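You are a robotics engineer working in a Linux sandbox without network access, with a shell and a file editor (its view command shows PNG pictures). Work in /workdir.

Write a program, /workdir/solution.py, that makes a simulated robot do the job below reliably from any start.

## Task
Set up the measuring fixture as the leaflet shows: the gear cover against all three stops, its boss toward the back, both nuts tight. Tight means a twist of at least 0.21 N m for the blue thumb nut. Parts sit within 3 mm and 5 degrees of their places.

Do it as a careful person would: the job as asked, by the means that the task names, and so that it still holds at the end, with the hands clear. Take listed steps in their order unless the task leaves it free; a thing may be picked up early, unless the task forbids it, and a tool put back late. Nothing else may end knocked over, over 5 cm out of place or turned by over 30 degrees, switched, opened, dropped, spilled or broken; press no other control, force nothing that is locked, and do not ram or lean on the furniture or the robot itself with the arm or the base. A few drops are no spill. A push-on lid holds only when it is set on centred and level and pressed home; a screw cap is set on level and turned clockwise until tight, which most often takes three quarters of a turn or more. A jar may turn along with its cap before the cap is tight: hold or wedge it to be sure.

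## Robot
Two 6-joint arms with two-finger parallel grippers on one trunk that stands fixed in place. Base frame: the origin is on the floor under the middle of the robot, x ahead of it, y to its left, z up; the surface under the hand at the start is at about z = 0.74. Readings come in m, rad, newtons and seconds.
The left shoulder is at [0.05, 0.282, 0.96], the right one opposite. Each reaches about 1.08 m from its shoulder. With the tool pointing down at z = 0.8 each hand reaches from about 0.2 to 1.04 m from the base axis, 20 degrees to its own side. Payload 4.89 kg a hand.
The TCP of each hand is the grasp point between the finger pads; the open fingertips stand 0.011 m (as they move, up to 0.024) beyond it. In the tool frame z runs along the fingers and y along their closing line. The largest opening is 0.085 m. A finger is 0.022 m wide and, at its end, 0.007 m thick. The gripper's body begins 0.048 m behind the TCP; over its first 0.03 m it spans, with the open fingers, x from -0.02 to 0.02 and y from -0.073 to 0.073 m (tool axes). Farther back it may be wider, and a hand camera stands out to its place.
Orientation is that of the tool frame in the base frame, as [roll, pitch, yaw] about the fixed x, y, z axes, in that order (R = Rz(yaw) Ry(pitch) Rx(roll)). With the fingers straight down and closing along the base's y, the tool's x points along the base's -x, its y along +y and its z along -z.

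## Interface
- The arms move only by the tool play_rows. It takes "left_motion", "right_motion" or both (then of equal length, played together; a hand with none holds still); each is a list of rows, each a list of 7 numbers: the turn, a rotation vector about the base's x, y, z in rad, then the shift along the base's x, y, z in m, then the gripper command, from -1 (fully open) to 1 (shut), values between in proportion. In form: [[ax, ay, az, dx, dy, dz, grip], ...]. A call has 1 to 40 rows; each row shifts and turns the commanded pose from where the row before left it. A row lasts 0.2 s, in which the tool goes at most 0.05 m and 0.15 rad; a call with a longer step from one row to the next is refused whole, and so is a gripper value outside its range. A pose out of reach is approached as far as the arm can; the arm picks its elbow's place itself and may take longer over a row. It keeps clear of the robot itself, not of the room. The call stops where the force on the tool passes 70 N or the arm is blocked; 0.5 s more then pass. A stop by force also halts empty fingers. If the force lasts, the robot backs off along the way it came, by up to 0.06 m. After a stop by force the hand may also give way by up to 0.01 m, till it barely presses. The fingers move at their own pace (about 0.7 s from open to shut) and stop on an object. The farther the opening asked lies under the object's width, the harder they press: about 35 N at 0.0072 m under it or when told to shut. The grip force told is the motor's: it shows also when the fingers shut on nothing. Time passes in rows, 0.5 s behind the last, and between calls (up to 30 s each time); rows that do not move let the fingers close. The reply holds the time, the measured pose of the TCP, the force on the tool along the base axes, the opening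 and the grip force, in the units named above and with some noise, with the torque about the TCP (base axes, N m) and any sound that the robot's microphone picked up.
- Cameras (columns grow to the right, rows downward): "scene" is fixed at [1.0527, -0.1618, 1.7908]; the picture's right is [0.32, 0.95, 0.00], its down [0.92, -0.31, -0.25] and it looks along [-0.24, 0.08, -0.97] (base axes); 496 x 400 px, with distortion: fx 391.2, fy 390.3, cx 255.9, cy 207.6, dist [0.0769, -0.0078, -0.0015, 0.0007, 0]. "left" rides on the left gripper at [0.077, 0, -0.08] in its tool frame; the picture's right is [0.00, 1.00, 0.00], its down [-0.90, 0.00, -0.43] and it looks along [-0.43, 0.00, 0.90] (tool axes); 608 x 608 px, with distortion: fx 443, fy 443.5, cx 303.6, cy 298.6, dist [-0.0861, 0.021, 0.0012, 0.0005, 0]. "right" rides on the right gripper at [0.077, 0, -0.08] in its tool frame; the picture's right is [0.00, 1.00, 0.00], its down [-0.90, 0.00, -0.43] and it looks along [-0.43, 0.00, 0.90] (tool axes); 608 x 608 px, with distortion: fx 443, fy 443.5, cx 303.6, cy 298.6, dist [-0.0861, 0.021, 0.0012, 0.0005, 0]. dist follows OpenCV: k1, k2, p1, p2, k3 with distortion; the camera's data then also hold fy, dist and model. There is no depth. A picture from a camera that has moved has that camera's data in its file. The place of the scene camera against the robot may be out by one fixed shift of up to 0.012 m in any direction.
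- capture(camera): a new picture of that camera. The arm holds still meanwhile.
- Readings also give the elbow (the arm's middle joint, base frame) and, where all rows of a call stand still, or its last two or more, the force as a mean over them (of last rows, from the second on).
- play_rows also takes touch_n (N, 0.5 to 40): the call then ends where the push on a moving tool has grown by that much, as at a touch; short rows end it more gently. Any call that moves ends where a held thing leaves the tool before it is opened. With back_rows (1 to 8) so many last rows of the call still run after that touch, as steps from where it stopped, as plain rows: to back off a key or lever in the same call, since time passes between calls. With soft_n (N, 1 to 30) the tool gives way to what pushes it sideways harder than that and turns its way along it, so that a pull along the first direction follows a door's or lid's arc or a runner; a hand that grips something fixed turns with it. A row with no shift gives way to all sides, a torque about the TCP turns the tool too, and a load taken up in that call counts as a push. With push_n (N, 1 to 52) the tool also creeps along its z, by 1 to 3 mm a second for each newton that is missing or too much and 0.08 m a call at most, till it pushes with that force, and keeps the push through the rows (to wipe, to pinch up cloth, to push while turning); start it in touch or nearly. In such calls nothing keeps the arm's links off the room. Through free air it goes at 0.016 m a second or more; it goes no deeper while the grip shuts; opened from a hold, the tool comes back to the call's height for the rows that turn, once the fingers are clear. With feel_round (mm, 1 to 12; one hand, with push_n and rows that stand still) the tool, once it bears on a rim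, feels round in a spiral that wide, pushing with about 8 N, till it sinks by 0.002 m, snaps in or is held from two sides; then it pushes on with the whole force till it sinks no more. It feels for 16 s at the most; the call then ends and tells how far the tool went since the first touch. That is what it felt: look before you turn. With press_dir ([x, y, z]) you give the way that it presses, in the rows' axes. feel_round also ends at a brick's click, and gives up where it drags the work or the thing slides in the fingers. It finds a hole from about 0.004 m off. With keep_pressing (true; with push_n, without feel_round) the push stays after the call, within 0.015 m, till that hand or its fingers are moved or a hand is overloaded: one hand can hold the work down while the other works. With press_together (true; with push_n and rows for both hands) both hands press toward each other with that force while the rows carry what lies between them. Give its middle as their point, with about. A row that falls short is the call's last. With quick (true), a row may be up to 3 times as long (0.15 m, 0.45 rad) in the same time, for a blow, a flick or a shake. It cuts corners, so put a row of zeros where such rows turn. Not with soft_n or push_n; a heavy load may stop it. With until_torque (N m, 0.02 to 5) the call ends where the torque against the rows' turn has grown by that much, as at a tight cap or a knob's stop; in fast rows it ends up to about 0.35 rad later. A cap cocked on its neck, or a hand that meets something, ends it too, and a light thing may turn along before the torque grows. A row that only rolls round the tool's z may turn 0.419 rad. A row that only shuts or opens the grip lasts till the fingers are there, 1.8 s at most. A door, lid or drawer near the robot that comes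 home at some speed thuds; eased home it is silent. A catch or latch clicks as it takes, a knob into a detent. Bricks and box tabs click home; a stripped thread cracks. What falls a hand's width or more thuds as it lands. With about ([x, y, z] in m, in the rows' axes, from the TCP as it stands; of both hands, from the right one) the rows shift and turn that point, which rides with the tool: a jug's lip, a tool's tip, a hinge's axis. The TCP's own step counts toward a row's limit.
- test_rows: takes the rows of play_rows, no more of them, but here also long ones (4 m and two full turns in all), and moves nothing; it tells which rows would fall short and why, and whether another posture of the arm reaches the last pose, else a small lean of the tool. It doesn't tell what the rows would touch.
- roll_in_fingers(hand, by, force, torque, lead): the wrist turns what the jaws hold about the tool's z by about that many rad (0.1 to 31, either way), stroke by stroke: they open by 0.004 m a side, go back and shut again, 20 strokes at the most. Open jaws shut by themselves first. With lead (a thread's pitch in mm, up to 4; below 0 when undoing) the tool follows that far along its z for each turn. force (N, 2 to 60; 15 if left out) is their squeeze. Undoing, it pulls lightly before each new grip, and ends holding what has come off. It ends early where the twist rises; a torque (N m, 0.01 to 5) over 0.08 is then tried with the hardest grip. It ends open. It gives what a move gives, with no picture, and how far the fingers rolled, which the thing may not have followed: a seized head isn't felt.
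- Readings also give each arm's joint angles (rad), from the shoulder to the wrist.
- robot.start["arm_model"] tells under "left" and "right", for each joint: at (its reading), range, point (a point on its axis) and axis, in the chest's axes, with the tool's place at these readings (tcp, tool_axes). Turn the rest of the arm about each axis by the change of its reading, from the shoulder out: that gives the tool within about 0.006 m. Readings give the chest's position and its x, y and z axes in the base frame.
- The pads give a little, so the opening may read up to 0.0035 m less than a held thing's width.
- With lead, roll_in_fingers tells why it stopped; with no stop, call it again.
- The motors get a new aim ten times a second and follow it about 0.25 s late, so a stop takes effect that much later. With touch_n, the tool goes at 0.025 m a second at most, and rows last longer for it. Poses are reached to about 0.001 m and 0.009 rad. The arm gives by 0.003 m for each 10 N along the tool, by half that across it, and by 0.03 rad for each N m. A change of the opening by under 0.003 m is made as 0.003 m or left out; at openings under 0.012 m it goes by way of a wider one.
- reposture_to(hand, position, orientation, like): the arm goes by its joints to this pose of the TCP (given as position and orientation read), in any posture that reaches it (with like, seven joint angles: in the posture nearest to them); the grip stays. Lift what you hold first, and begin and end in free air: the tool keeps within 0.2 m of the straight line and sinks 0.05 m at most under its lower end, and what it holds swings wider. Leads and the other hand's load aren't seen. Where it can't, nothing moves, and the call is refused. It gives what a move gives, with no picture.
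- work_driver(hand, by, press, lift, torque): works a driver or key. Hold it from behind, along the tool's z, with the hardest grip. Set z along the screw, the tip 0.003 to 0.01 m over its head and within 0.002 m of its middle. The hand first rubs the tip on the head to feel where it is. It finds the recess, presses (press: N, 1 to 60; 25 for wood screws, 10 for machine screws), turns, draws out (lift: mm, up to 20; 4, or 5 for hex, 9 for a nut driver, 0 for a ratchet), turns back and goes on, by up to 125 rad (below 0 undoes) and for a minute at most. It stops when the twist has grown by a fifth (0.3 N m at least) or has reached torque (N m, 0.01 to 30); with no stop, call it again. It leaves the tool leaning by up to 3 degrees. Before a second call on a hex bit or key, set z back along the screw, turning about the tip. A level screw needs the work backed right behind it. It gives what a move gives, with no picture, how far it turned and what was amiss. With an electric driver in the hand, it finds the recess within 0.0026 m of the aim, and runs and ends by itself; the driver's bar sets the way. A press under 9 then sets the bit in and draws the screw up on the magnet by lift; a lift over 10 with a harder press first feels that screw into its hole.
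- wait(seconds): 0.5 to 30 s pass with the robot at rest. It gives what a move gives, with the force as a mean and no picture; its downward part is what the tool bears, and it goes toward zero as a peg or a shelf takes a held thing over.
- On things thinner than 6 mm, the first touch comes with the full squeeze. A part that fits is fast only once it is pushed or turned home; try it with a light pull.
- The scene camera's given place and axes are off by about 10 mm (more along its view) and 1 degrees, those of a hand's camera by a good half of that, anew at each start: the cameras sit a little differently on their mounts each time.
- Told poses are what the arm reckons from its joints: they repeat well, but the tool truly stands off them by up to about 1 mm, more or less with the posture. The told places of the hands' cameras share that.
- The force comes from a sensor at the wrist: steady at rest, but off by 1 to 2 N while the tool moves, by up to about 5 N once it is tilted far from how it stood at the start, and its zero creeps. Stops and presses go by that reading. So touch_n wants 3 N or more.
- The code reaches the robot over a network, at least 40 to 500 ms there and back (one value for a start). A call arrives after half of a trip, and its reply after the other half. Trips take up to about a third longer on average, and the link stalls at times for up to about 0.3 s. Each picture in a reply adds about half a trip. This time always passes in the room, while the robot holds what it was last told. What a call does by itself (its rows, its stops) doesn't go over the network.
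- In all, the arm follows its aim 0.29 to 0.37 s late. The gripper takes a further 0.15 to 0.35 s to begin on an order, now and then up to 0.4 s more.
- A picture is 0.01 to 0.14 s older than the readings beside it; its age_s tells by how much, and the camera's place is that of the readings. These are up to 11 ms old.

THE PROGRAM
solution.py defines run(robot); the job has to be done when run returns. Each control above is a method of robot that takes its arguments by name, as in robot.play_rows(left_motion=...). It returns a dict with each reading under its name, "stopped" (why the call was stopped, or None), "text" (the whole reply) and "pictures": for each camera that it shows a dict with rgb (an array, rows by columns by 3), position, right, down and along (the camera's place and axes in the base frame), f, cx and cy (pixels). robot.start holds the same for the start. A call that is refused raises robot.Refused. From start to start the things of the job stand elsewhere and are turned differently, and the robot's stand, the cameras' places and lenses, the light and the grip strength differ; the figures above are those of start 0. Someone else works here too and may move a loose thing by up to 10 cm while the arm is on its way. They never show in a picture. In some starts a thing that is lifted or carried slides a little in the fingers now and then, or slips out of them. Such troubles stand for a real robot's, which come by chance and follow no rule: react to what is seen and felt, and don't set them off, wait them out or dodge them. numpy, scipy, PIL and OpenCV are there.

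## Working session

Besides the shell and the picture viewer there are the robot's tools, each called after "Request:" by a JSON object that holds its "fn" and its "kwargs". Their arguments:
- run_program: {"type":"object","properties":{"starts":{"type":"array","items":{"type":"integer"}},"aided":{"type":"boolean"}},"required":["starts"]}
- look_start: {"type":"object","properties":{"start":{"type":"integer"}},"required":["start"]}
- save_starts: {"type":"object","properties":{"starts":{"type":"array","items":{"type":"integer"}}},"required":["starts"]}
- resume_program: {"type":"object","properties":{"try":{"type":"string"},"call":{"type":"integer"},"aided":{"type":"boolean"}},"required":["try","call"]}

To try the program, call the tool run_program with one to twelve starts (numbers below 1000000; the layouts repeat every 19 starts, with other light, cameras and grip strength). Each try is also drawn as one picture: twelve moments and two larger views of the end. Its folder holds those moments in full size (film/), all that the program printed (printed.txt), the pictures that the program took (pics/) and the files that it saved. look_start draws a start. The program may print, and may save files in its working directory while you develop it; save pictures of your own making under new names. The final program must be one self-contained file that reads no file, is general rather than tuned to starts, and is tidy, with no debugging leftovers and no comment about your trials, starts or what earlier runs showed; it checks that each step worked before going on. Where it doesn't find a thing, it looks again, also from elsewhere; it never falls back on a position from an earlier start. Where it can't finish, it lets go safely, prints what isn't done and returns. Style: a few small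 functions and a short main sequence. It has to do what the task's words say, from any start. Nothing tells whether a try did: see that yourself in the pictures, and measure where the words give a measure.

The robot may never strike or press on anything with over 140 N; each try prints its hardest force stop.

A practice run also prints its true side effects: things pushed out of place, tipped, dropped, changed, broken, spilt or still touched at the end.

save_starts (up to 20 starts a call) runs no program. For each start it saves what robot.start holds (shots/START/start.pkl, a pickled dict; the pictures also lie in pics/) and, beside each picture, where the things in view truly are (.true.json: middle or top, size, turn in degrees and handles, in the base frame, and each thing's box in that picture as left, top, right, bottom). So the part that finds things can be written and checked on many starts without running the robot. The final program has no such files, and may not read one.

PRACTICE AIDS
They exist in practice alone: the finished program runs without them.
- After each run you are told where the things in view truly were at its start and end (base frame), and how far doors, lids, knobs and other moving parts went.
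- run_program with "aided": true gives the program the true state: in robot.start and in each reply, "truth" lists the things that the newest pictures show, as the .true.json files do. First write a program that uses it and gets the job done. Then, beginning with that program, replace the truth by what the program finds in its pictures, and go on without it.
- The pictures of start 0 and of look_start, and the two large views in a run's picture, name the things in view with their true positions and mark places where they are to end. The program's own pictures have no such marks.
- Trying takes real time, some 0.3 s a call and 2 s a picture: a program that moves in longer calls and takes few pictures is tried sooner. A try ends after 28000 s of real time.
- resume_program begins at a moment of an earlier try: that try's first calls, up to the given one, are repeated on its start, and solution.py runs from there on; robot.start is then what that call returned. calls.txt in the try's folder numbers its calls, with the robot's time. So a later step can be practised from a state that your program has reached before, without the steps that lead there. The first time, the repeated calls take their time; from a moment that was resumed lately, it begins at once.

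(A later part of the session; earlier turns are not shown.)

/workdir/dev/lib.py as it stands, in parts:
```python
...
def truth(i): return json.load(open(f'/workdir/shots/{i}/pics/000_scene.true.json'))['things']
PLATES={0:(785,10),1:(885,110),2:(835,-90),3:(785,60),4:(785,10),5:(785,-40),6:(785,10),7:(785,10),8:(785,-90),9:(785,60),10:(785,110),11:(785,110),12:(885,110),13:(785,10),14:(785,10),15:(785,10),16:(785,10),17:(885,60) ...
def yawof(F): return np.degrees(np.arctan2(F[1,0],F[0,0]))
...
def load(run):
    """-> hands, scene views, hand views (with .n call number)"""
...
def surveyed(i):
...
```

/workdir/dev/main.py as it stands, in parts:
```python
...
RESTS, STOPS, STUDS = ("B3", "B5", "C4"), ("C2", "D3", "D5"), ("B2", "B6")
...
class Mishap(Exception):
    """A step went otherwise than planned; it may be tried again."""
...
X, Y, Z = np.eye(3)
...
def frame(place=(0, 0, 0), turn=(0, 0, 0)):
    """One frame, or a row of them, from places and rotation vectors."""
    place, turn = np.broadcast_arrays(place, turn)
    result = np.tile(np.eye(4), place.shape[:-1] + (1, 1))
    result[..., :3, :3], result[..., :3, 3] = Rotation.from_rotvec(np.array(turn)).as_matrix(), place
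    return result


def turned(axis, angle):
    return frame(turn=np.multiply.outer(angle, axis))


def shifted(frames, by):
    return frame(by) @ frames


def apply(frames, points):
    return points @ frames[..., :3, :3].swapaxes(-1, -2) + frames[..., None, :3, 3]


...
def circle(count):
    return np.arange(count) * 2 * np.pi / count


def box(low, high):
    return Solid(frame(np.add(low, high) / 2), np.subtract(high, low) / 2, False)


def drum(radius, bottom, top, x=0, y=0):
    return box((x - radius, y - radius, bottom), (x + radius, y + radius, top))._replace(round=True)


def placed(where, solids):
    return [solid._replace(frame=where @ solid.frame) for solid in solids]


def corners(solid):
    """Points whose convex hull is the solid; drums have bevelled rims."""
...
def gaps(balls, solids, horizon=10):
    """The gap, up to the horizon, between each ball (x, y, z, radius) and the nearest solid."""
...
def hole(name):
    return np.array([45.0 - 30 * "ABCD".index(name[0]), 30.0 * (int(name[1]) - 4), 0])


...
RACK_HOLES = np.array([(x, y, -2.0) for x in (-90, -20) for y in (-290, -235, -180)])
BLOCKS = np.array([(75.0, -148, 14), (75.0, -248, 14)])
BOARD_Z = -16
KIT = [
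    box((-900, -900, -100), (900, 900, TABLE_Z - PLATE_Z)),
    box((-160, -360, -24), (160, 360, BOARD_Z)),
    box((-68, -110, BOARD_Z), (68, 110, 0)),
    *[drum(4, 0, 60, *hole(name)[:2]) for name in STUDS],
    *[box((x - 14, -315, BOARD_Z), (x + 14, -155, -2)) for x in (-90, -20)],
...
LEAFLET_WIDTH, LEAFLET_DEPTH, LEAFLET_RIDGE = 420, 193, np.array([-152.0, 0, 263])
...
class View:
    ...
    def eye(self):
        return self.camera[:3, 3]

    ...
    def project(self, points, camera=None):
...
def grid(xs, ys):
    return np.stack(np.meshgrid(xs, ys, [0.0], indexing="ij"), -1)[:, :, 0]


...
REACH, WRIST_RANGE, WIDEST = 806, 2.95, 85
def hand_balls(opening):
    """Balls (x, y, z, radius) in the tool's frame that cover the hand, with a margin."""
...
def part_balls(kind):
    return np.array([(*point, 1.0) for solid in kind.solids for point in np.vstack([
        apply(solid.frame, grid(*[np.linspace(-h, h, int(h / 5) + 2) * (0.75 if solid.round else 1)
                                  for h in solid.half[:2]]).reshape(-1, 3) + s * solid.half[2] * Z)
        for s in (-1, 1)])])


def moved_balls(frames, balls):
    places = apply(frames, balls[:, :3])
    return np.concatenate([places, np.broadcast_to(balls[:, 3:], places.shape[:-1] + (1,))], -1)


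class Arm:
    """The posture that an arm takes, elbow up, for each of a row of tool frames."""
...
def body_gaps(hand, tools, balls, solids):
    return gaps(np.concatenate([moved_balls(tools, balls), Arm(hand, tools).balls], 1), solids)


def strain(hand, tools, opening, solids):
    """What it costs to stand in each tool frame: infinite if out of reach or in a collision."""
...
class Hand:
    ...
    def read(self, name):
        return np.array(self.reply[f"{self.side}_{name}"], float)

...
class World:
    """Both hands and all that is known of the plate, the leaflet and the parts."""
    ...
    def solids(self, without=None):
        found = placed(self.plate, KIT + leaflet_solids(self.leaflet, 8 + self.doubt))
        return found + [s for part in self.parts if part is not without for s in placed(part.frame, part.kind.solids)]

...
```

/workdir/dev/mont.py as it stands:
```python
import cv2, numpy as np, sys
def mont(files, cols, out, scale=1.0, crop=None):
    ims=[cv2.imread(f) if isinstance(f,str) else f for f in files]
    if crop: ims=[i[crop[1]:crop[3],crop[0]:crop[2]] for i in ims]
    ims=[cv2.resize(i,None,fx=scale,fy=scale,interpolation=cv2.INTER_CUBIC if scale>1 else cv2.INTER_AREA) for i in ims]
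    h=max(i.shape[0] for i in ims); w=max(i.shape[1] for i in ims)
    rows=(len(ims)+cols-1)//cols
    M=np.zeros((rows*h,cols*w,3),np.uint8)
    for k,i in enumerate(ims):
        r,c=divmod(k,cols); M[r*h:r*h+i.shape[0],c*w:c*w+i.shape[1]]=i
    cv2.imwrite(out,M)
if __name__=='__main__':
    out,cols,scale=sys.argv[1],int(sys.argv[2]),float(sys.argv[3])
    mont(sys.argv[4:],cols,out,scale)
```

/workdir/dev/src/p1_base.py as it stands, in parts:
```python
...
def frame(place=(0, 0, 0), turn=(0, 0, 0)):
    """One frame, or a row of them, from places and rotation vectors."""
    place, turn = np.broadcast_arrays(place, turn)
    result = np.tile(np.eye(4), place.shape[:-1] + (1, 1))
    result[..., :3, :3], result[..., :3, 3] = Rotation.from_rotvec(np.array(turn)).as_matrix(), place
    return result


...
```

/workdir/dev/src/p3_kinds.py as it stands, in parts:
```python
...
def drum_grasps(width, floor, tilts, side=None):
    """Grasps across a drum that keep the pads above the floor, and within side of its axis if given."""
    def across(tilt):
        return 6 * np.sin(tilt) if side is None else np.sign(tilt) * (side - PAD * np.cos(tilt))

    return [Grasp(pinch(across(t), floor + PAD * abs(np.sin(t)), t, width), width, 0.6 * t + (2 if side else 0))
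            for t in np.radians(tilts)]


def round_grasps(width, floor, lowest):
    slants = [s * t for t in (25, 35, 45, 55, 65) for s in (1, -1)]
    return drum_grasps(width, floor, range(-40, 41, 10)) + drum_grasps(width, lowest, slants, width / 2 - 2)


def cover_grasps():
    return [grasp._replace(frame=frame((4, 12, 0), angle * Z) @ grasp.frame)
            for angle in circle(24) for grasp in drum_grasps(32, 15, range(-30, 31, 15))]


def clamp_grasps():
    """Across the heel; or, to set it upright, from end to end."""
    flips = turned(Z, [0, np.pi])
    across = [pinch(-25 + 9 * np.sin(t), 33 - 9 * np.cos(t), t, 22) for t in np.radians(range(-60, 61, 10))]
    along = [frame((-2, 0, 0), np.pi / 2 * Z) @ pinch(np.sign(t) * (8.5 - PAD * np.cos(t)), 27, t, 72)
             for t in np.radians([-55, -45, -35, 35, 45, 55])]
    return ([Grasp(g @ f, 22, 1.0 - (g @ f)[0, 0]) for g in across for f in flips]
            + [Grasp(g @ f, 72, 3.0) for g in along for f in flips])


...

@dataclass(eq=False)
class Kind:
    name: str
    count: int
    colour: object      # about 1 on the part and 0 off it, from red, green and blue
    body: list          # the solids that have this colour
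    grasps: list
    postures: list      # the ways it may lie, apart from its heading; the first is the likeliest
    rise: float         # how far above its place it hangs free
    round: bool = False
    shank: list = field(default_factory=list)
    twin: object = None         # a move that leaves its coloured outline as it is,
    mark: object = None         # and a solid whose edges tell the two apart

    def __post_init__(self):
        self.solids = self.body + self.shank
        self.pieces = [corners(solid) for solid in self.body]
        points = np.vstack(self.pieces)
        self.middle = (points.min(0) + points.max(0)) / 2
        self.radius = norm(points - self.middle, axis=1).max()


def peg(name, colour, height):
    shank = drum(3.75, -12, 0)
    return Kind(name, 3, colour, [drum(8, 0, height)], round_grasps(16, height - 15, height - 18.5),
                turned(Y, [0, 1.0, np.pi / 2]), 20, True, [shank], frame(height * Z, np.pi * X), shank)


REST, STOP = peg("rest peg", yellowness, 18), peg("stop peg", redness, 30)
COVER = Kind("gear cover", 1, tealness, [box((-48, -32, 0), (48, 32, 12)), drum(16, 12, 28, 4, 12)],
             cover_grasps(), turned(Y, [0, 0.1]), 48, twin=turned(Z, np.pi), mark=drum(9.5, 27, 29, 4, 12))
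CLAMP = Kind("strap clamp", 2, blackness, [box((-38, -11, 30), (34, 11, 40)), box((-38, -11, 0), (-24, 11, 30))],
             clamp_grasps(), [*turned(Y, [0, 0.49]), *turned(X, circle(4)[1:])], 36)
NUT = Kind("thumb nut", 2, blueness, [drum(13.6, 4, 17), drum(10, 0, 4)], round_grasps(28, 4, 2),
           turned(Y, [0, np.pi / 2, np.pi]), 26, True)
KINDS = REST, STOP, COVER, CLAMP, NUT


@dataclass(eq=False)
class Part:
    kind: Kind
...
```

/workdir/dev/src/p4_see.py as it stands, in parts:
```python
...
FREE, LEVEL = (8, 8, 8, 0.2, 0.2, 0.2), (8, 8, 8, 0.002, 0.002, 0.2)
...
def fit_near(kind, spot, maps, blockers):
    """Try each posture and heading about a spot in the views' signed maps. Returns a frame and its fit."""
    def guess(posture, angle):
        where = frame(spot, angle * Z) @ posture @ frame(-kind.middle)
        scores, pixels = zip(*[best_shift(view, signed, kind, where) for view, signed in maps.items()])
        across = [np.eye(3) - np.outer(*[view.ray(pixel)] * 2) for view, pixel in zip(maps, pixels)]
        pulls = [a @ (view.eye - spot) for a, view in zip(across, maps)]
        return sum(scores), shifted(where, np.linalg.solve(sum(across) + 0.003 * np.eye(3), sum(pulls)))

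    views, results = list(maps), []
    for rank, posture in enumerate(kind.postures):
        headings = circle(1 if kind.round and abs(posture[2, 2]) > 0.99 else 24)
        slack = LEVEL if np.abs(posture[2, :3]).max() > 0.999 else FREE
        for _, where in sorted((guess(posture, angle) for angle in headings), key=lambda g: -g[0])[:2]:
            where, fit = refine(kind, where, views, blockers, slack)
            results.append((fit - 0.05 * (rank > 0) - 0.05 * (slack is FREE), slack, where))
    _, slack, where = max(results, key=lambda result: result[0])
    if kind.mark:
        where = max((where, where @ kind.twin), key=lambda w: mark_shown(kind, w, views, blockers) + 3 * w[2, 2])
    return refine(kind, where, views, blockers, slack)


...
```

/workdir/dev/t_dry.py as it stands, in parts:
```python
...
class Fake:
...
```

View /workdir/dev/a.png

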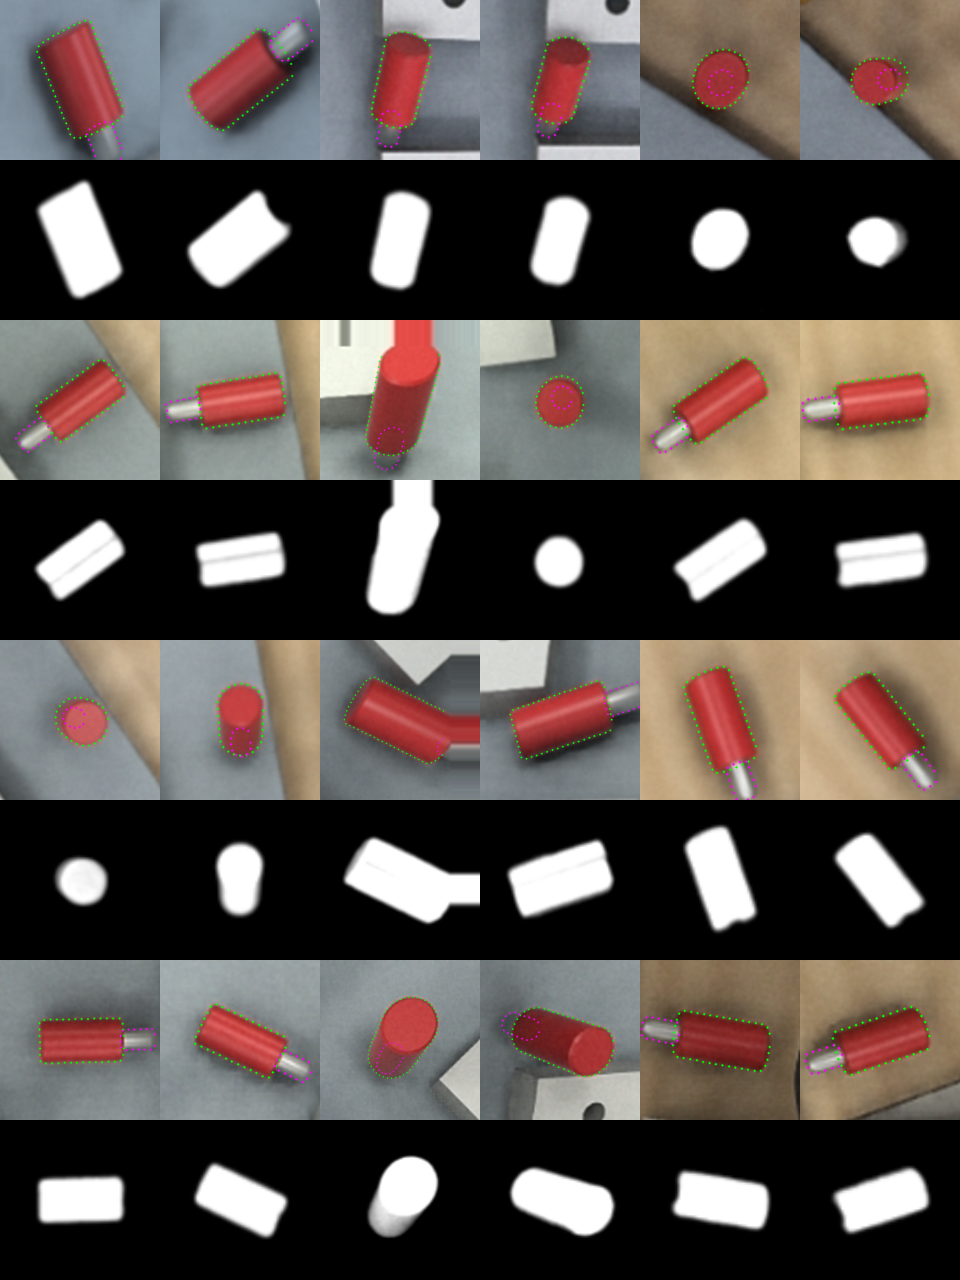

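```bash
cd /workdir/dev; python3 - <<'EOF'
p='src/p4_see.py'; s=open(p).read()
s=s.replace("0.05 * (slack is FREE)","0.1 * (slack is FREE)")
open(p,'w').write(s)

p='src/p3_kinds.py'; s=open(p).read()
s=s.replace("for t in (25, 35, 45, 55, 65) for s in (1, -1)]","for t in (25, 35, 45, 55, 65, 80) for s in (1, -1)]")
s=s.replace("0.6 * t + (2 if side else 0)","0.6 * abs(t) + (2 if side else 0)")
s=s.replace("np.radians(range(-60, 61, 10))]","np.radians(range(-90, 91, 10))]")
a=s.index("@dataclass(eq=False)\nclass Kind"); b=s.index("@dataclass(eq=False)\nclass Part")
s=s[:a]+'''@dataclass(eq=False)
class Kind:
    name: str
    count: int
    colour: object      # about 1 on the part and 0 off it, from red, green and blue
    body: list          # the solids that have this colour
    grasps: list
    postures: list      # the ways it may lie, apart from its heading; the first is the likeliest
    stable: list        # the ways it may be laid on the board
    depth: float        # how far it goes into or over something at its place
    seats: list = field(default_factory=list)       # spare places where it stays upright
    shank: list = field(default_factory=list)
    round: bool = False
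    twin: object = None         # a move that leaves its coloured outline as it is,
    mark: object = None         # and a solid whose edges tell the two apart

    def __post_init__(self):
        self.solids = self.body + self.shank
        self.pieces = [corners(solid) for solid in self.body]
        points = np.vstack(self.pieces)
        self.middle = (points.min(0) + points.max(0)) / 2
        self.radius = norm(points - self.middle, axis=1).max()


def peg(name, colour, height):
    shank = drum(3.75, -12, 0)
    return Kind(name, 3, colour, [drum(8, 0, height)], round_grasps(16, height - 15, height - 18.5),
                turned(Y, [0, 1.0, np.pi / 2]), turned(Y, [np.pi / 2]), 12, frame(RACK_HOLES), [shank],
                round=True, twin=frame(height * Z, np.pi * X), mark=shank)


REST, STOP = peg("rest peg", yellowness, 18), peg("stop peg", redness, 30)
COVER = Kind("gear cover", 1, tealness, [box((-48, -32, 0), (48, 32, 12)), drum(16, 12, 28, 4, 12)],
             cover_grasps(), turned(Y, [0, 0.1]), [frame()], 42, twin=turned(Z, np.pi), mark=drum(9.5, 27, 29, 4, 12))
CLAMP = Kind("strap clamp", 2, blackness, [box((-38, -11, 30), (34, 11, 40)), box((-38, -11, 0), (-24, 11, 30))],
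             clamp_grasps(), [*turned(Y, [0, 0.49]), *turned(X, circle(4)[1:])],
             [turned(Y, 0.49), turned(X, np.pi / 2), turned(X, -np.pi / 2)], 30,
             [frame(block, angle * Z) @ frame((-12, 0, -30)) for block in BLOCKS for angle in circle(8)])
NUT = Kind("thumb nut", 2, blueness, [drum(13.6, 4, 17), drum(10, 0, 4)], round_grasps(28, 4, 2),
           turned(Y, [0, np.pi / 2, np.pi]), [frame(), turned(Y, np.pi / 2)], 12.5, round=True)
KINDS = REST, STOP, COVER, CLAMP, NUT


'''+s[b:]
open(p,'w').write(s)
EOF
cat > src/p7_plan.py <<'EOF'


# ---------------------------------------------------------------- planning

Plan = namedtuple("Plan", "cost part hand grasp hold place")
HOVER, REGRASP = 45, 8
SKEWS = np.array([0, -0.2, 0.2, -0.4, 0.4])


def pick_opening(width):
    return min(WIDEST, width + (12 if width < 20 else 22))


def stroke_cost(hand, tools, width, opening, others, own):
    """The worst strain in coming down on a part with open fingers, and in shutting them."""
    cost = strain(hand, tools, width, others)
    for height in (0, 10, 24, HOVER):
        free = np.isfinite(cost)
        if free.any():
            cost[free] = np.maximum(cost[free], strain(hand, shifted(tools[free], height * Z), opening, others + own))
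    return cost


def grasp_costs(world, part, where, picking):
    """For the part in that frame: the tool's frames by grasp and variant, and their costs by hand."""
    kind = part.kind
    tools = where @ np.array([grasp.frame for grasp in kind.grasps])[:, None]
    extra = np.array([[grasp.cost] for grasp in kind.grasps]) * picking
    if kind.round:
        tools = where @ turned(Z, circle(24)) @ inv(where) @ tools
    elif kind is CLAMP and picking:
        pads = frame(apply(tools, 15 * Z[None])[:, :, 0])
        tools, extra = pads @ turned(Z, SKEWS) @ inv(pads) @ tools, extra + 15 * np.abs(SKEWS)
    widths = np.array([grasp.width for grasp in kind.grasps])
    costs = np.zeros((len(world.hands), *tools.shape[:2]))
    for width in set(widths):
        opening = pick_opening(width) if picking else width + RELEASE
        for cost, hand in zip(costs, world.hands):
            cost[widths == width] = stroke_cost(hand, tools[widths == width].reshape(-1, 4, 4), width, opening,
                                                world.solids(part), placed(where, kind.solids)).reshape(-1, len(tools[0]))
    return tools, costs + extra


def place_costs(world, part, place):
    """The cost by hand and grasp; a peg may be let go just above its seat."""
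    return grasp_costs(world, part, shifted(place, Z * PEG_DROP * bool(part.kind.shank)), False)[1].min(-1)


def spare_places(world, part):
    """Free places for setting the part down, in its spare seats or on the roomiest spots of the board."""
    kind, others = part.kind, world.solids(part)
    things = others[2:]
    spots = apply(world.plate, grid((-60, 20, 100), (-300, -200, 170, 240, 300)).reshape(-1, 3) + BOARD_Z * Z)
    room = gaps(np.c_[spots, np.zeros(len(spots))], things, 100)
    places = [world.plate @ seat for seat in kind.seats]
    balls = part_balls(kind)
    places = [p for p in places if gaps(moved_balls(p, balls), others[len(KIT):]).min() > 6]
    for side in (spots[:, 1] < world.plate[1, 3], spots[:, 1] > world.plate[1, 3]):
        best = (room * side).argmax()
        for posture in kind.stable if room[best] > kind.radius + 10 else ():
            posture = posture @ frame(-kind.middle)
            lowest = apply(posture, np.vstack(kind.pieces))[:, 2].min()
            headings = circle(1 if kind.round and posture[2, 2] > 0.99 else 8)
            places += [frame(spots[best] - lowest * Z, angle * Z) @ posture for angle in headings]
    return places


def plan_move(world, part, goal, via=False):
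    """The best next move of a part toward its goal: straight there or, with via, by spare places too."""
    tools, picks = grasp_costs(world, part, part.frame, True)
    places, onward = [goal], place_costs(world, part, goal)[None]
    if via and np.isfinite(picks.min()):
        places += spare_places(world, part)
        stops = np.array([place_costs(world, part, place) for place in places])[1:]
        regrasp = REGRASP + np.array([grasp.cost for grasp in part.kind.grasps])
        for _ in range(2):
            value = (stops + regrasp + onward.min(0)).min((1, 2))
            onward = np.concatenate([onward[:1], stops + value[:, None, None]])
    total = onward[..., None] + picks
    p, h, g, v = np.unravel_index(total.argmin(), total.shape)
    return Plan(total.min(), part, world.hands[h], part.kind.grasps[g], inv(part.frame) @ tools[g, v], places[p])


def best_move(world, kind, goal):
    loose = [part for part in world.parts if part.kind is kind and not part.done]
    for via, limit in ((False, 1.5 * REGRASP + 4), (True, np.inf)):
        plan = min((plan_move(world, part, goal, via) for part in loose), key=lambda p: p.cost, default=None)
        if plan and plan.cost < limit:
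            return plan
    raise Mishap(f"no {kind.name} can be taken there")
EOF
sed -i 's/^HOVER, REGRASP = 45, 8/HOVER, RELEASE, PEG_DROP, REGRASP = 45, 8, 4, 8/' src/p7_plan.py
cat > t_plan.py <<'EOF'
from t_dry import *
W=pickle.load(open('worlds.pkl','rb'))
def goals(w):
    G=[(REST,frame(hole(n))) for n in RESTS]+[(STOP,frame(hole(n))) for n in STOPS]+[(COVER,frame((-3.5,-3,18),np.pi/2*Z))]
    G+=[(CLAMP,frame(hole(n),s*np.pi/2*Z)) for n,s in zip(STUDS,(1,-1))]+[(NUT,frame(hole(n)+47.5*Z)) for n in STUDS]
    return [(k,w.plate@g) for k,g in G]
def mk(i):
    w=World(Fake(i)); w.plate,w.leaflet,P=W[i]; w.doubt=0; w.parts=[Part(KINDS[k],F) for k,F in P]; return w
tilt=lambda F: round(np.degrees(np.arccos(np.clip(-F[2,2],-1,1))))
if __name__=='__main__':
  for i in map(int,sys.argv[1:]) if len(sys.argv)>1 else sorted(W):
    w=mk(i); t=time.time(); out=''
    for kind,goal in goals(w):
        for _ in range(4):
            try: p=best_move(w,kind,goal)
            except Mishap as e: out+=f' [{e}]'; break
            out+=f" {kind.name[:4]}:{p.hand.side[0]}{p.cost:.0f}({tilt(p.part.frame@p.hold)}>{tilt(p.place@p.grasp.frame)})"
            p.part.frame=p.place
            if p.place is goal: p.part.done=True; break
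            out+=f'@{(p.place[:3,3]-w.plate[:3,3]).round().astype(int)}'
    print(i,f'{time.time()-t:.0f}s',out,flush=True)
EOF
python3 t_plan.py
```

```text
Traceback (most recent call last):
  File "/workdir/dev/t_plan.py", line 15, in <module>
    try: p=best_move(w,kind,goal)
           ~~~~~~~~~^^^^^^^^^^^^^
  File "/workdir/dev/main.py", line 957, in best_move
    plan = min((plan_move(world, part, goal, via) for part in loose), key=lambda p: p.cost, default=None)
  File "/workdir/dev/main.py", line 957, in <genexpr>
    plan = min((plan_move(world, part, goal, via) for part in loose), key=lambda p: p.cost, default=None)
                ~~~~~~~~~^^^^^^^^^^^^^^^^^^^^^^^^
  File "/workdir/dev/main.py", line 940, in plan_move
    tools, picks = grasp_costs(world, part, part.frame, True)
                   ~~~~~~~~~~~^^^^^^^^^^^^^^^^^^^^^^^^^^^^^^^
  File "/workdir/dev/main.py", line 902, in grasp_costs
    pads = frame(apply(tools, 15 * Z[None])[:, :, 0])
  File "/workdir/dev/main.py", line 33, in frame
    result[..., :3, :3], result[..., :3, 3] = Rotation.from_rotvec(np.array(turn)).as_matrix(), place
                                              ~~~~~~~~~~~~~~~~~~~~^^^^^^^^^^^^^^^^
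  File "scipy/spatial/transform/_rotation.pyx", line 1280, in scipy.spatial.transform._rotation.Rotation.from_rotvec
ValueError: Expected `rot_vec` to have shape (3,) or (N, 3), got (50, 1, 3)
```

```bash
cd /workdir/dev; python3 - <<'EOF'
p='src/p1_base.py'; s=open(p).read()
s=s.replace('''    result = np.tile(np.eye(4), place.shape[:-1] + (1, 1))
    result[..., :3, :3], result[..., :3, 3] = Rotation.from_rotvec(np.array(turn)).as_matrix(), place
''','''    result = np.tile(np.eye(4), place.shape[:-1] + (1, 1))
    result[..., :3, :3] = Rotation.from_rotvec(np.array(turn).reshape(-1, 3)).as_matrix().reshape(*turn.shape, 3)
    result[..., :3, 3] = place
''').replace("One frame, or a row of them,","One frame, or an array of them,")
open(p,'w').write(s)
EOF
python3 t_plan.py
```

```text
0 1s  rest:r2(0>0) rest:r2(0>0) rest:r2(0>0) stop:r2(0>0) stop:r2(0>0) stop:l2(0>0) gear:l3(15>15) stra:r3(18>10) stra:r4(29>10) thum:l3(10>10) thum:l3(10>10)
1 3s  rest:l3(10>10) rest:l3(10>10) rest:r3(20>20) stop:l3(10>10) stop:r6(37>25) [no stop peg can be taken there] gear:l3(15>15) stra:r43(48>20)@[  83 -240  -16] stra:r27(35>35)@[  63 -248  -16] stra:r7(30>30) [no strap clamp can be taken there] thum:l3(20>20) thum:l3(10>10)
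2 1s  rest:r2(0>0) rest:r2(0>0) rest:r2(0>0) stop:r2(0>0) stop:r8(45>45) stop:r8(45>45) gear:l3(15>15) stra:r6(19>50) [no strap clamp can be taken there] thum:l4(20>20) thum:l3(20>20)
3 1s  rest:l2(0>0) rest:l2(0>0) [no rest peg can be taken there] stop:r2(0>0) stop:l2(0>0) stop:r2(0>0) gear:l3(15>15) stra:r5(0>0) [no strap clamp can be taken there] thum:l3(10>10) thum:l3(10>10)
4 2s  rest:r2(0>0) rest:l2(0>0) rest:r2(0>0) stop:r2(0>0) stop:r2(0>0) stop:l2(0>0) gear:l3(15>15) stra:r3(0>0) stra:r20(4>12)@[-66 235 -26] stra:l4(18>10) thum:l3(10>10) thum:l3(10>10)
5 1s  rest:r2(0>0) rest:r3(0>0) [no rest peg can be taken there] stop:r2(0>0) stop:r9(45>45) [no stop peg can be taken there] gear:l3(15>15) stra:r4(9>20) stra:r20(4>12)@[-60 232 -26] stra:l3(18>10) thum:l3(10>10) thum:l3(10>10)
6 2s  rest:r2(0>0) rest:l2(0>0) rest:r2(0>0) stop:r2(0>0) stop:r2(0>0) stop:r2(0>0) gear:l3(15>15) stra:r3(9>10) stra:r20(4>12)@[-65 235 -26] stra:l4(18>10) thum:l3(10>10) thum:l3(10>10)
7 2s  rest:r2(0>0) rest:r2(0>0) rest:r3(20>20) stop:r2(0>0) stop:r24(10>10)@[-60 185  -8] stop:l8(45>45) [no stop peg can be taken there] gear:l3(15>15) stra:r4(8>20) stra:r20(14>22)@[-66 235 -26] stra:l4(18>10) thum:l3(10>10) thum:l3(10>10)
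8 1s  rest:r2(0>0) rest:r2(0>0) rest:r2(0>0) stop:r2(0>0) stop:r2(0>0) stop:r2(0>0) gear:l3(15>15) stra:r3(0>0) stra:r4(19>10) thum:l3(20>20) thum:l3(10>10)
11 1s  rest:r3(10>10) rest:l3(10>10) rest:r2(10>10) stop:l2(0>0) stop:r2(0>0) stop:r2(10>10) gear:l3(15>15) stra:l4(27>0) stra:r9(66>30) thum:l3(10>10) thum:l3(10>10)
12 1s  rest:l3(10>10) rest:l3(10>10) rest:r3(20>20) stop:l2(10>10) stop:l3(10>10) stop:r3(20>20) gear:l3(15>15) [no strap clamp can be taken there] [no strap clamp can be taken there] thum:l3(20>20) thum:l3(10>10)
15 1s  rest:r2(0>0) rest:l2(0>0) rest:r4(20>20) stop:r2(0>0) stop:r2(0>0) stop:r2(0>0) gear:l3(15>15) stra:r5(19>10) [no strap clamp can be taken there] thum:l3(10>10) thum:l3(10>10)
16 1s  rest:r2(0>0) rest:l2(0>0) rest:r2(0>0) stop:r2(0>0) stop:r2(0>0) [no stop peg can be taken there] gear:l3(15>15) stra:r3(10>10) stra:r4(38>10) thum:l3(10>10) thum:l3(10>10)
17 1s  rest:l3(10>10) rest:r4(30>30) rest:r3(20>20) stop:r3(10>10) stop:r8(45>45) [no stop peg can be taken there] gear:l3(15>15) stra:r34(34>70)@[  75 -260  -16] stra:r6(30>30) [no strap clamp can be taken there] thum:l3(20>20) thum:l3(10>10)
```

```bash
cd /workdir/dev; cat > t_why.py <<'EOF'
from t_plan import *
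def names(w,part):
    n=['table','board','plate','stud2','stud6','rack1','rack2','blk1','blk2','page','back']
    for p in w.parts:
        if p is not part: n+=[p.kind.name[:4]+('*' if p.done else '')]*len(p.kind.solids)
    return n+['own']*len(part.kind.solids)
def why(w,part,where,picking):
    tools,costs=grasp_costs(w,part,where,picking); S=w.solids(part)+placed(where,part.kind.solids); N=names(w,part); res=[]
    for hi,h in enumerate(w.hands):
        for g,gr in enumerate(part.kind.grasps):
            T=tools[g]; a=Arm(h,T); a2=Arm(h,shifted(T,45*Z)); ok=(a.spare>0)&(a2.spare>0)&(abs(a.roll)<2.95)&(T[:,2,2]<-.3)
            if not ok.any(): continue
            op=pick_opening(gr.width) if picking else gr.width+8
            G=np.array([np.minimum(body_gaps(h,T[ok],hand_balls(op),[s]),body_gaps(h,T[ok],hand_balls(gr.width),[s]) if n!='own' else 9) for s,n in zip(S,N)]) # solids, V, balls
            m=G.min((0,2)); v=m.argmax(); si,bi=np.unravel_index(G[:,v].argmin(),G[:,v].shape)
            res.append((m[v],h.side[0],g,tilt(gr.frame),gr.width,tilt(T[ok][v]),N[si],bi,costs[hi,g].min()))
    return res
for i in map(int,sys.argv[1:]):
    w=mk(i)
    for kind,goal in goals(w):
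        for _ in range(4):
            try: p=best_move(w,kind,goal)
            except Mishap as e:
                part=[p for p in w.parts if p.kind is kind and not p.done][0]
                print('==',i,kind.name,part.frame[:3,3]-w.plate[:3,3],'z',part.frame[:3,2],'x',part.frame[:3,0])
                for lab,where,pk in(('pick',part.frame,True),('place',shifted(goal,4*Z*bool(kind.shank)),False)):
                    r=why(w,part,where,pk)
                    if lab=='place': r=[x for x in r if x[3]>30]
                    r=sorted(r,key=lambda x:-x[0])[:7]
                    print(' ',lab,'; '.join(f'{x[1]} g{x[2]}({x[3]},w{x[4]}) t{x[5]} {x[0]:.1f} {x[6]}/{x[7]} c{x[8]:.0f}' for x in r))
                part.frame=goal; part.done=True
                break
            p.part.frame=p.place
            if p.place is goal: p.part.done=True; break
EOF
python3 t_why.py 1 2 3 5 7 12 15 16 17
```

```text
== 1 stop peg [  15.29 -197.34   -7.97] z [ 1.    0.01 -0.  ] x [-0. -0. -1.]
  pick 
  place l g11(35,w16) t35 3.7 own/0 c2; r g11(35,w16) t35 3.7 own/21 c2; l g12(35,w16) t35 3.7 own/29 c2; r g12(35,w16) t35 3.7 own/8 c2; l g16(55,w16) t55 3.7 own/29 c3; l g15(55,w16) t55 3.7 own/21 c3; r g14(45,w16) t45 3.7 own/29 c3
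== 1 strap clamp [ 143.95 -279.97  -27.14] z [-0.38 -0.28  0.88] x [-0.7  -0.53 -0.47]
  pick r g14(20,w22) t48 9.0 own/0 c4; r g15(20,w22) t48 9.0 own/0 c2; r g16(10,w22) t38 9.0 own/0 c3; r g17(10,w22) t38 9.0 own/0 c1; r g18(0,w22) t28 9.0 own/0 c4; r g19(0,w22) t28 9.0 own/0 c2; r g12(30,w22) t58 8.7 blk2/38 c4
  place l g28(50,w22) t50 3.5 own/30 c5; l g29(50,w22) t50 3.5 own/1 c5; l g33(70,w22) t70 3.5 own/12 c6; l g30(60,w22) t60 3.5 own/26 c6; l g31(60,w22) t60 3.5 own/5 c6; l g26(40,w22) t40 3.5 own/29 c4; l g27(40,w22) t40 3.5 own/0 c4
== 2 strap clamp [  45.61 -276.76  -27.22] z [-0.44  0.15  0.89] x [-0.84  0.28 -0.46]
  pick r g15(20,w22) t48 -0.4 blk2/0 cinf; r g25(30,w22) t2 -1.4 blk2/0 cinf; r g27(40,w22) t12 -1.5 blk2/1 cinf; r g17(10,w22) t38 -1.9 blk2/0 cinf; r g23(20,w22) t8 -2.1 blk2/0 cinf; r g20(10,w22) t18 -2.5 blk2/29 cinf; r g21(10,w22) t18 -2.5 blk2/0 cinf
  place l g28(50,w22) t50 3.5 own/21 c5; l g29(50,w22) t50 3.5 own/8 c5; l g26(40,w22) t40 3.5 own/21 c4; l g27(40,w22) t40 3.5 own/8 c4; r g10(40,w22) t40 3.5 own/26 c4; l g30(60,w22) t60 3.5 own/9 c6; l g31(60,w22) t60 3.5 own/22 c6
== 3 rest peg [-117.23 -334.47   -8.13] z [-0.64 -0.77  0.  ] x [ 0. -0. -1.]
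  pick r g20(80,w16) t10 -0.6 stop/34 cinf; r g19(80,w16) t10 -0.6 stop/13 cinf; r g9(25,w16) t65 -2.3 stop/13 cinf; r g11(35,w16) t55 -2.5 stop/13 cinf; r g18(65,w16) t25 -2.6 stop/34 cinf; r g17(65,w16) t25 -2.6 stop/13 cinf; r g15(55,w16) t38 -2.6 board/21 cinf
  place r g8(40,w16) t40 3.6 own/4 c3; l g8(40,w16) t40 3.6 own/4 c3; r g0(40,w16) t40 3.6 own/4 c3; l g0(40,w16) t40 3.6 own/4 c3; r g11(35,w16) t35 3.0 plate/8 c3; r g12(35,w16) t35 3.0 plate/0 c3; l g11(35,w16) t35 3.0 plate/8 c3
== 3 strap clamp [ 168.88 -214.62  -13.58] z [ 1.   -0.04  0.  ] x [-0.04 -1.   -0.  ]
  pick 
  place l g28(50,w22) t50 3.5 own/9 c5; l g29(50,w22) t50 3.5 own/22 c5; l g26(40,w22) t40 3.5 own/9 c4; l g27(40,w22) t40 3.5 own/22 c4; l g33(70,w22) t70 3.5 own/26 c6; r g10(40,w22) t40 3.5 own/26 c4; l g10(40,w22) t40 3.5 own/26 c4
== 5 rest peg [-189.44 -178.41  -18.98] z [-0.98 -0.02  0.19] x [-0.17 -0.34 -0.92]
  pick r g11(35,w16) t45 -1.8 page/38 cinf; r g12(35,w16) t45 -1.8 page/17 cinf; r g9(25,w16) t55 -2.4 table/0 cinf; r g18(65,w16) t28 -4.7 table/29 cinf; r g20(80,w16) t25 -5.4 table/21 cinf; r g16(55,w16) t33 -6.0 page/19 cinf; r g0(40,w16) t40 -6.7 table/29 cinf
  place l g8(40,w16) t40 3.6 own/25 c3; l g0(40,w16) t40 3.6 own/25 c3; r g11(35,w16) t35 3.0 plate/8 c3; r g12(35,w16) t35 3.0 plate/0 c3; l g11(35,w16) t35 3.0 plate/8 c3; l g12(35,w16) t35 3.0 plate/0 c3; r g8(40,w16) t40 1.2 page/56 c3
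== 5 stop peg [ -54.86 -150.79   -8.13] z [0.95 0.32 0.  ] x [ 0.  0. -1.]
  pick r g19(80,w16) t18 -6.5 rack2/25 cinf; l g19(80,w16) t18 -6.5 rack2/25 cinf; l g20(80,w16) t18 -6.5 rack2/4 cinf; r g17(65,w16) t29 -6.6 rack2/21 cinf; r g15(55,w16) t38 -7.0 rack2/21 cinf; r g16(55,w16) t38 -9.4 rack2/4 cinf; r g18(65,w16) t29 -9.9 rack2/12 cinf
  place l g11(35,w16) t35 3.7 own/21 c2; r g11(35,w16) t35 3.7 own/21 c2; l g12(35,w16) t35 3.7 own/29 c2; r g12(35,w16) t35 3.7 own/29 c2; l g16(55,w16) t55 3.7 own/29 c3; l g15(55,w16) t55 3.7 own/21 c3; r g13(45,w16) t45 3.7 own/21 c3
== 7 stop peg [-181.83 -169.47  -16.33] z [-1.    0.04  0.  ] x [-0.  0. -1.]
  pick r g13(45,w16) t47 -3.8 back/48 cinf; r g14(45,w16) t52 -6.8 table/29 cinf; r g11(35,w16) t60 -6.9 table/0 cinf; r g20(80,w16) t31 -7.2 table/29 cinf; r g15(55,w16) t45 -8.0 page/40 cinf; r g16(55,w16) t45 -8.0 page/19 cinf; r g17(65,w16) t38 -8.7 page/40 cinf
  place r g12(35,w16) t35 3.7 own/29 c2; l g12(35,w16) t35 3.7 own/29 c2; r g11(35,w16) t35 3.7 own/21 c2; l g11(35,w16) t35 3.7 own/21 c2; l g15(55,w16) t55 3.7 own/0 c3; l g16(55,w16) t55 3.7 own/29 c3; l g13(45,w16) t45 3.7 own/0 c3
== 12 strap clamp [ 176.55 -162.29  -29.48] z [ 0.52 -0.27  0.81] x [ 0.72 -0.37 -0.59]
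  pick 
  place r g26(40,w22) t40 3.5 own/30 c4; r g27(40,w22) t40 3.5 own/1 c4; r g28(50,w22) t50 3.5 own/12 c5; r g29(50,w22) t50 3.5 own/33 c5; r g31(60,w22) t60 3.5 own/29 c6; l g10(40,w22) t40 3.5 own/2 c4; r g33(70,w22) t70 3.5 own/33 c6
== 12 strap clamp [ 114.44 -372.91  -12.8 ] z [ 0.23 -0.97  0.  ] x [ 0.97  0.23 -0.01]
  pick 
  place l g26(40,w22) t40 3.5 own/30 c4; l g27(40,w22) t40 3.5 own/1 c4; l g28(50,w22) t50 3.5 own/12 c5; l g29(50,w22) t50 3.5 own/33 c5; l g30(60,w22) t60 3.5 own/0 c6; l g31(60,w22) t60 3.5 own/29 c6; l g33(70,w22) t70 3.5 own/33 c6
== 15 strap clamp [ 156.33 -160.59  -13.79] z [0.94 0.35 0.  ] x [-0.35  0.94  0.  ]
  pick 
  place r g10(40,w22) t40 3.5 own/2 c4; l g10(40,w22) t40 3.5 own/2 c5; l g26(40,w22) t40 3.5 own/9 c4; l g27(40,w22) t40 3.5 own/22 c4; l g30(60,w22) t60 3.5 own/30 c6; l g31(60,w22) t60 3.5 own/1 c6; l g28(50,w22) t50 3.5 own/12 c5
== 16 stop peg [-125.15 -168.05   -7.62] z [-1.    0.02  0.  ] x [-0. -0. -1.]
  pick r g17(65,w16) t29 -2.1 board/0 cinf; r g18(65,w16) t29 -2.1 board/29 cinf; r g20(80,w16) t18 -2.5 board/29 cinf; l g19(80,w16) t18 -5.3 page/56 cinf; l g20(80,w16) t18 -5.3 page/56 cinf; r g15(55,w16) t38 -5.7 page/41 cinf; r g16(55,w16) t38 -5.7 page/20 cinf
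  place l g12(35,w16) t35 3.7 own/8 c2; r g12(35,w16) t35 3.7 own/8 c2; r g11(35,w16) t35 3.7 own/21 c2; l g11(35,w16) t35 3.7 own/21 c2; l g15(55,w16) t55 3.7 own/21 c3; l g16(55,w16) t55 3.7 own/29 c3; r g13(45,w16) t45 3.7 own/0 c3
== 17 stop peg [-123.6  -141.89   -8.09] z [-0.81  0.59  0.  ] x [-0.  0. -1.]
  pick r g19(80,w16) t18 -3.0 board/21 cinf; l g19(80,w16) t18 -3.0 board/21 cinf; r g17(65,w16) t38 -6.6 board/21 cinf; r g20(80,w16) t31 -7.0 board/8 cinf; l g20(80,w16) t31 -7.0 board/8 cinf; r g18(65,w16) t63 -25.0 page/20 cinf; r g16(55,w16) t55 -28.9 back/59 cinf
  place l g12(35,w16) t35 3.7 own/29 c2; r g12(35,w16) t35 3.7 own/8 c2; l g11(35,w16) t35 3.7 own/21 c2; r g11(35,w16) t35 3.7 own/0 c2; l g16(55,w16) t55 3.7 own/29 c3; l g15(55,w16) t55 3.7 own/21 c3; r g14(45,w16) t45 3.7 own/8 c3
== 17 strap clamp [ 139.49 -174.52  -26.54] z [ 0.23 -0.42  0.88] x [ 0.41 -0.77 -0.48]
  pick r g46(45,w72) t51 -6.0 board/30 cinf; r g47(45,w72) t51 -6.0 board/1 cinf; r g44(35,w72) t44 -6.3 board/33 cinf; r g45(35,w72) t44 -7.2 board/4 cinf; r g49(55,w72) t60 -13.3 blk2/20 cinf; r g48(55,w72) t60 -17.2 board/45 cinf
  place l g33(70,w22) t70 3.5 own/33 c6; l g28(50,w22) t50 3.5 own/26 c5; l g29(50,w22) t50 3.5 own/5 c5; l g26(40,w22) t40 3.5 own/29 c4; l g27(40,w22) t40 3.5 own/0 c4; l g30(60,w22) t60 3.5 own/0 c6; l g31(60,w22) t60 3.5 own/29 c6
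```

```bash
cd /workdir/dev; cat > t_leaf.py <<'EOF'
from lib import *
W=pickle.load(open('worlds.pkl','rb')); tiles=[]
for i in map(int,sys.argv[1:]):
    hs,S,V,P,L=surveyed(i); print(i,'leaflet',L[:3,3],yawof(L),[ (np.array(x['centre'])*1000-(*PLATES[i],764),x['yaw'],x.get('size')) for x in truth(i) if 'leaflet' in x['name']])
    for v in V[4:6]:
        im=v.rgb[...,::-1].astype(np.uint8).copy()
        s=np.linspace(0,1,60)[:,None]; side=LEAFLET_WIDTH/2*Y
        pts=np.vstack([side*(2*s-1),-side+s*LEAFLET_RIDGE,-side-LEAFLET_DEPTH*X+s*(LEAFLET_RIDGE+LEAFLET_DEPTH*X)])
        for q in v.project(apply(P@L,pts)): cv2.circle(im,tuple(q.round().astype(int)),2,(0,255,0),-1)
        tiles.append(im)
mont(tiles,4,'a.png',.62)
EOF
python3 t_leaf.py 5 7 16 17
```

```text
5 leaflet [-173.5   70.   -24. ] -3.1805546814635168e-15 [(array([-270.,   70.,  109.]), 90.0, [0.42, 0.193, 0.265])]
7 leaflet [-176.71   68.6   -24.  ] 0.7448451336700668 [(array([-270.,   70.,  109.]), 90.0, [0.42, 0.193, 0.265])]
16 leaflet [-171.7    71.82  -24.  ] -0.6875493541569909 [(array([-270.,   70.,  109.]), 90.0, [0.42, 0.193, 0.265])]
17 leaflet [-175.    68.5  -24. ] 0.7448451336700667 [(array([-270.,   70.,  109.]), 90.0, [0.42, 0.193, 0.265])]
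```

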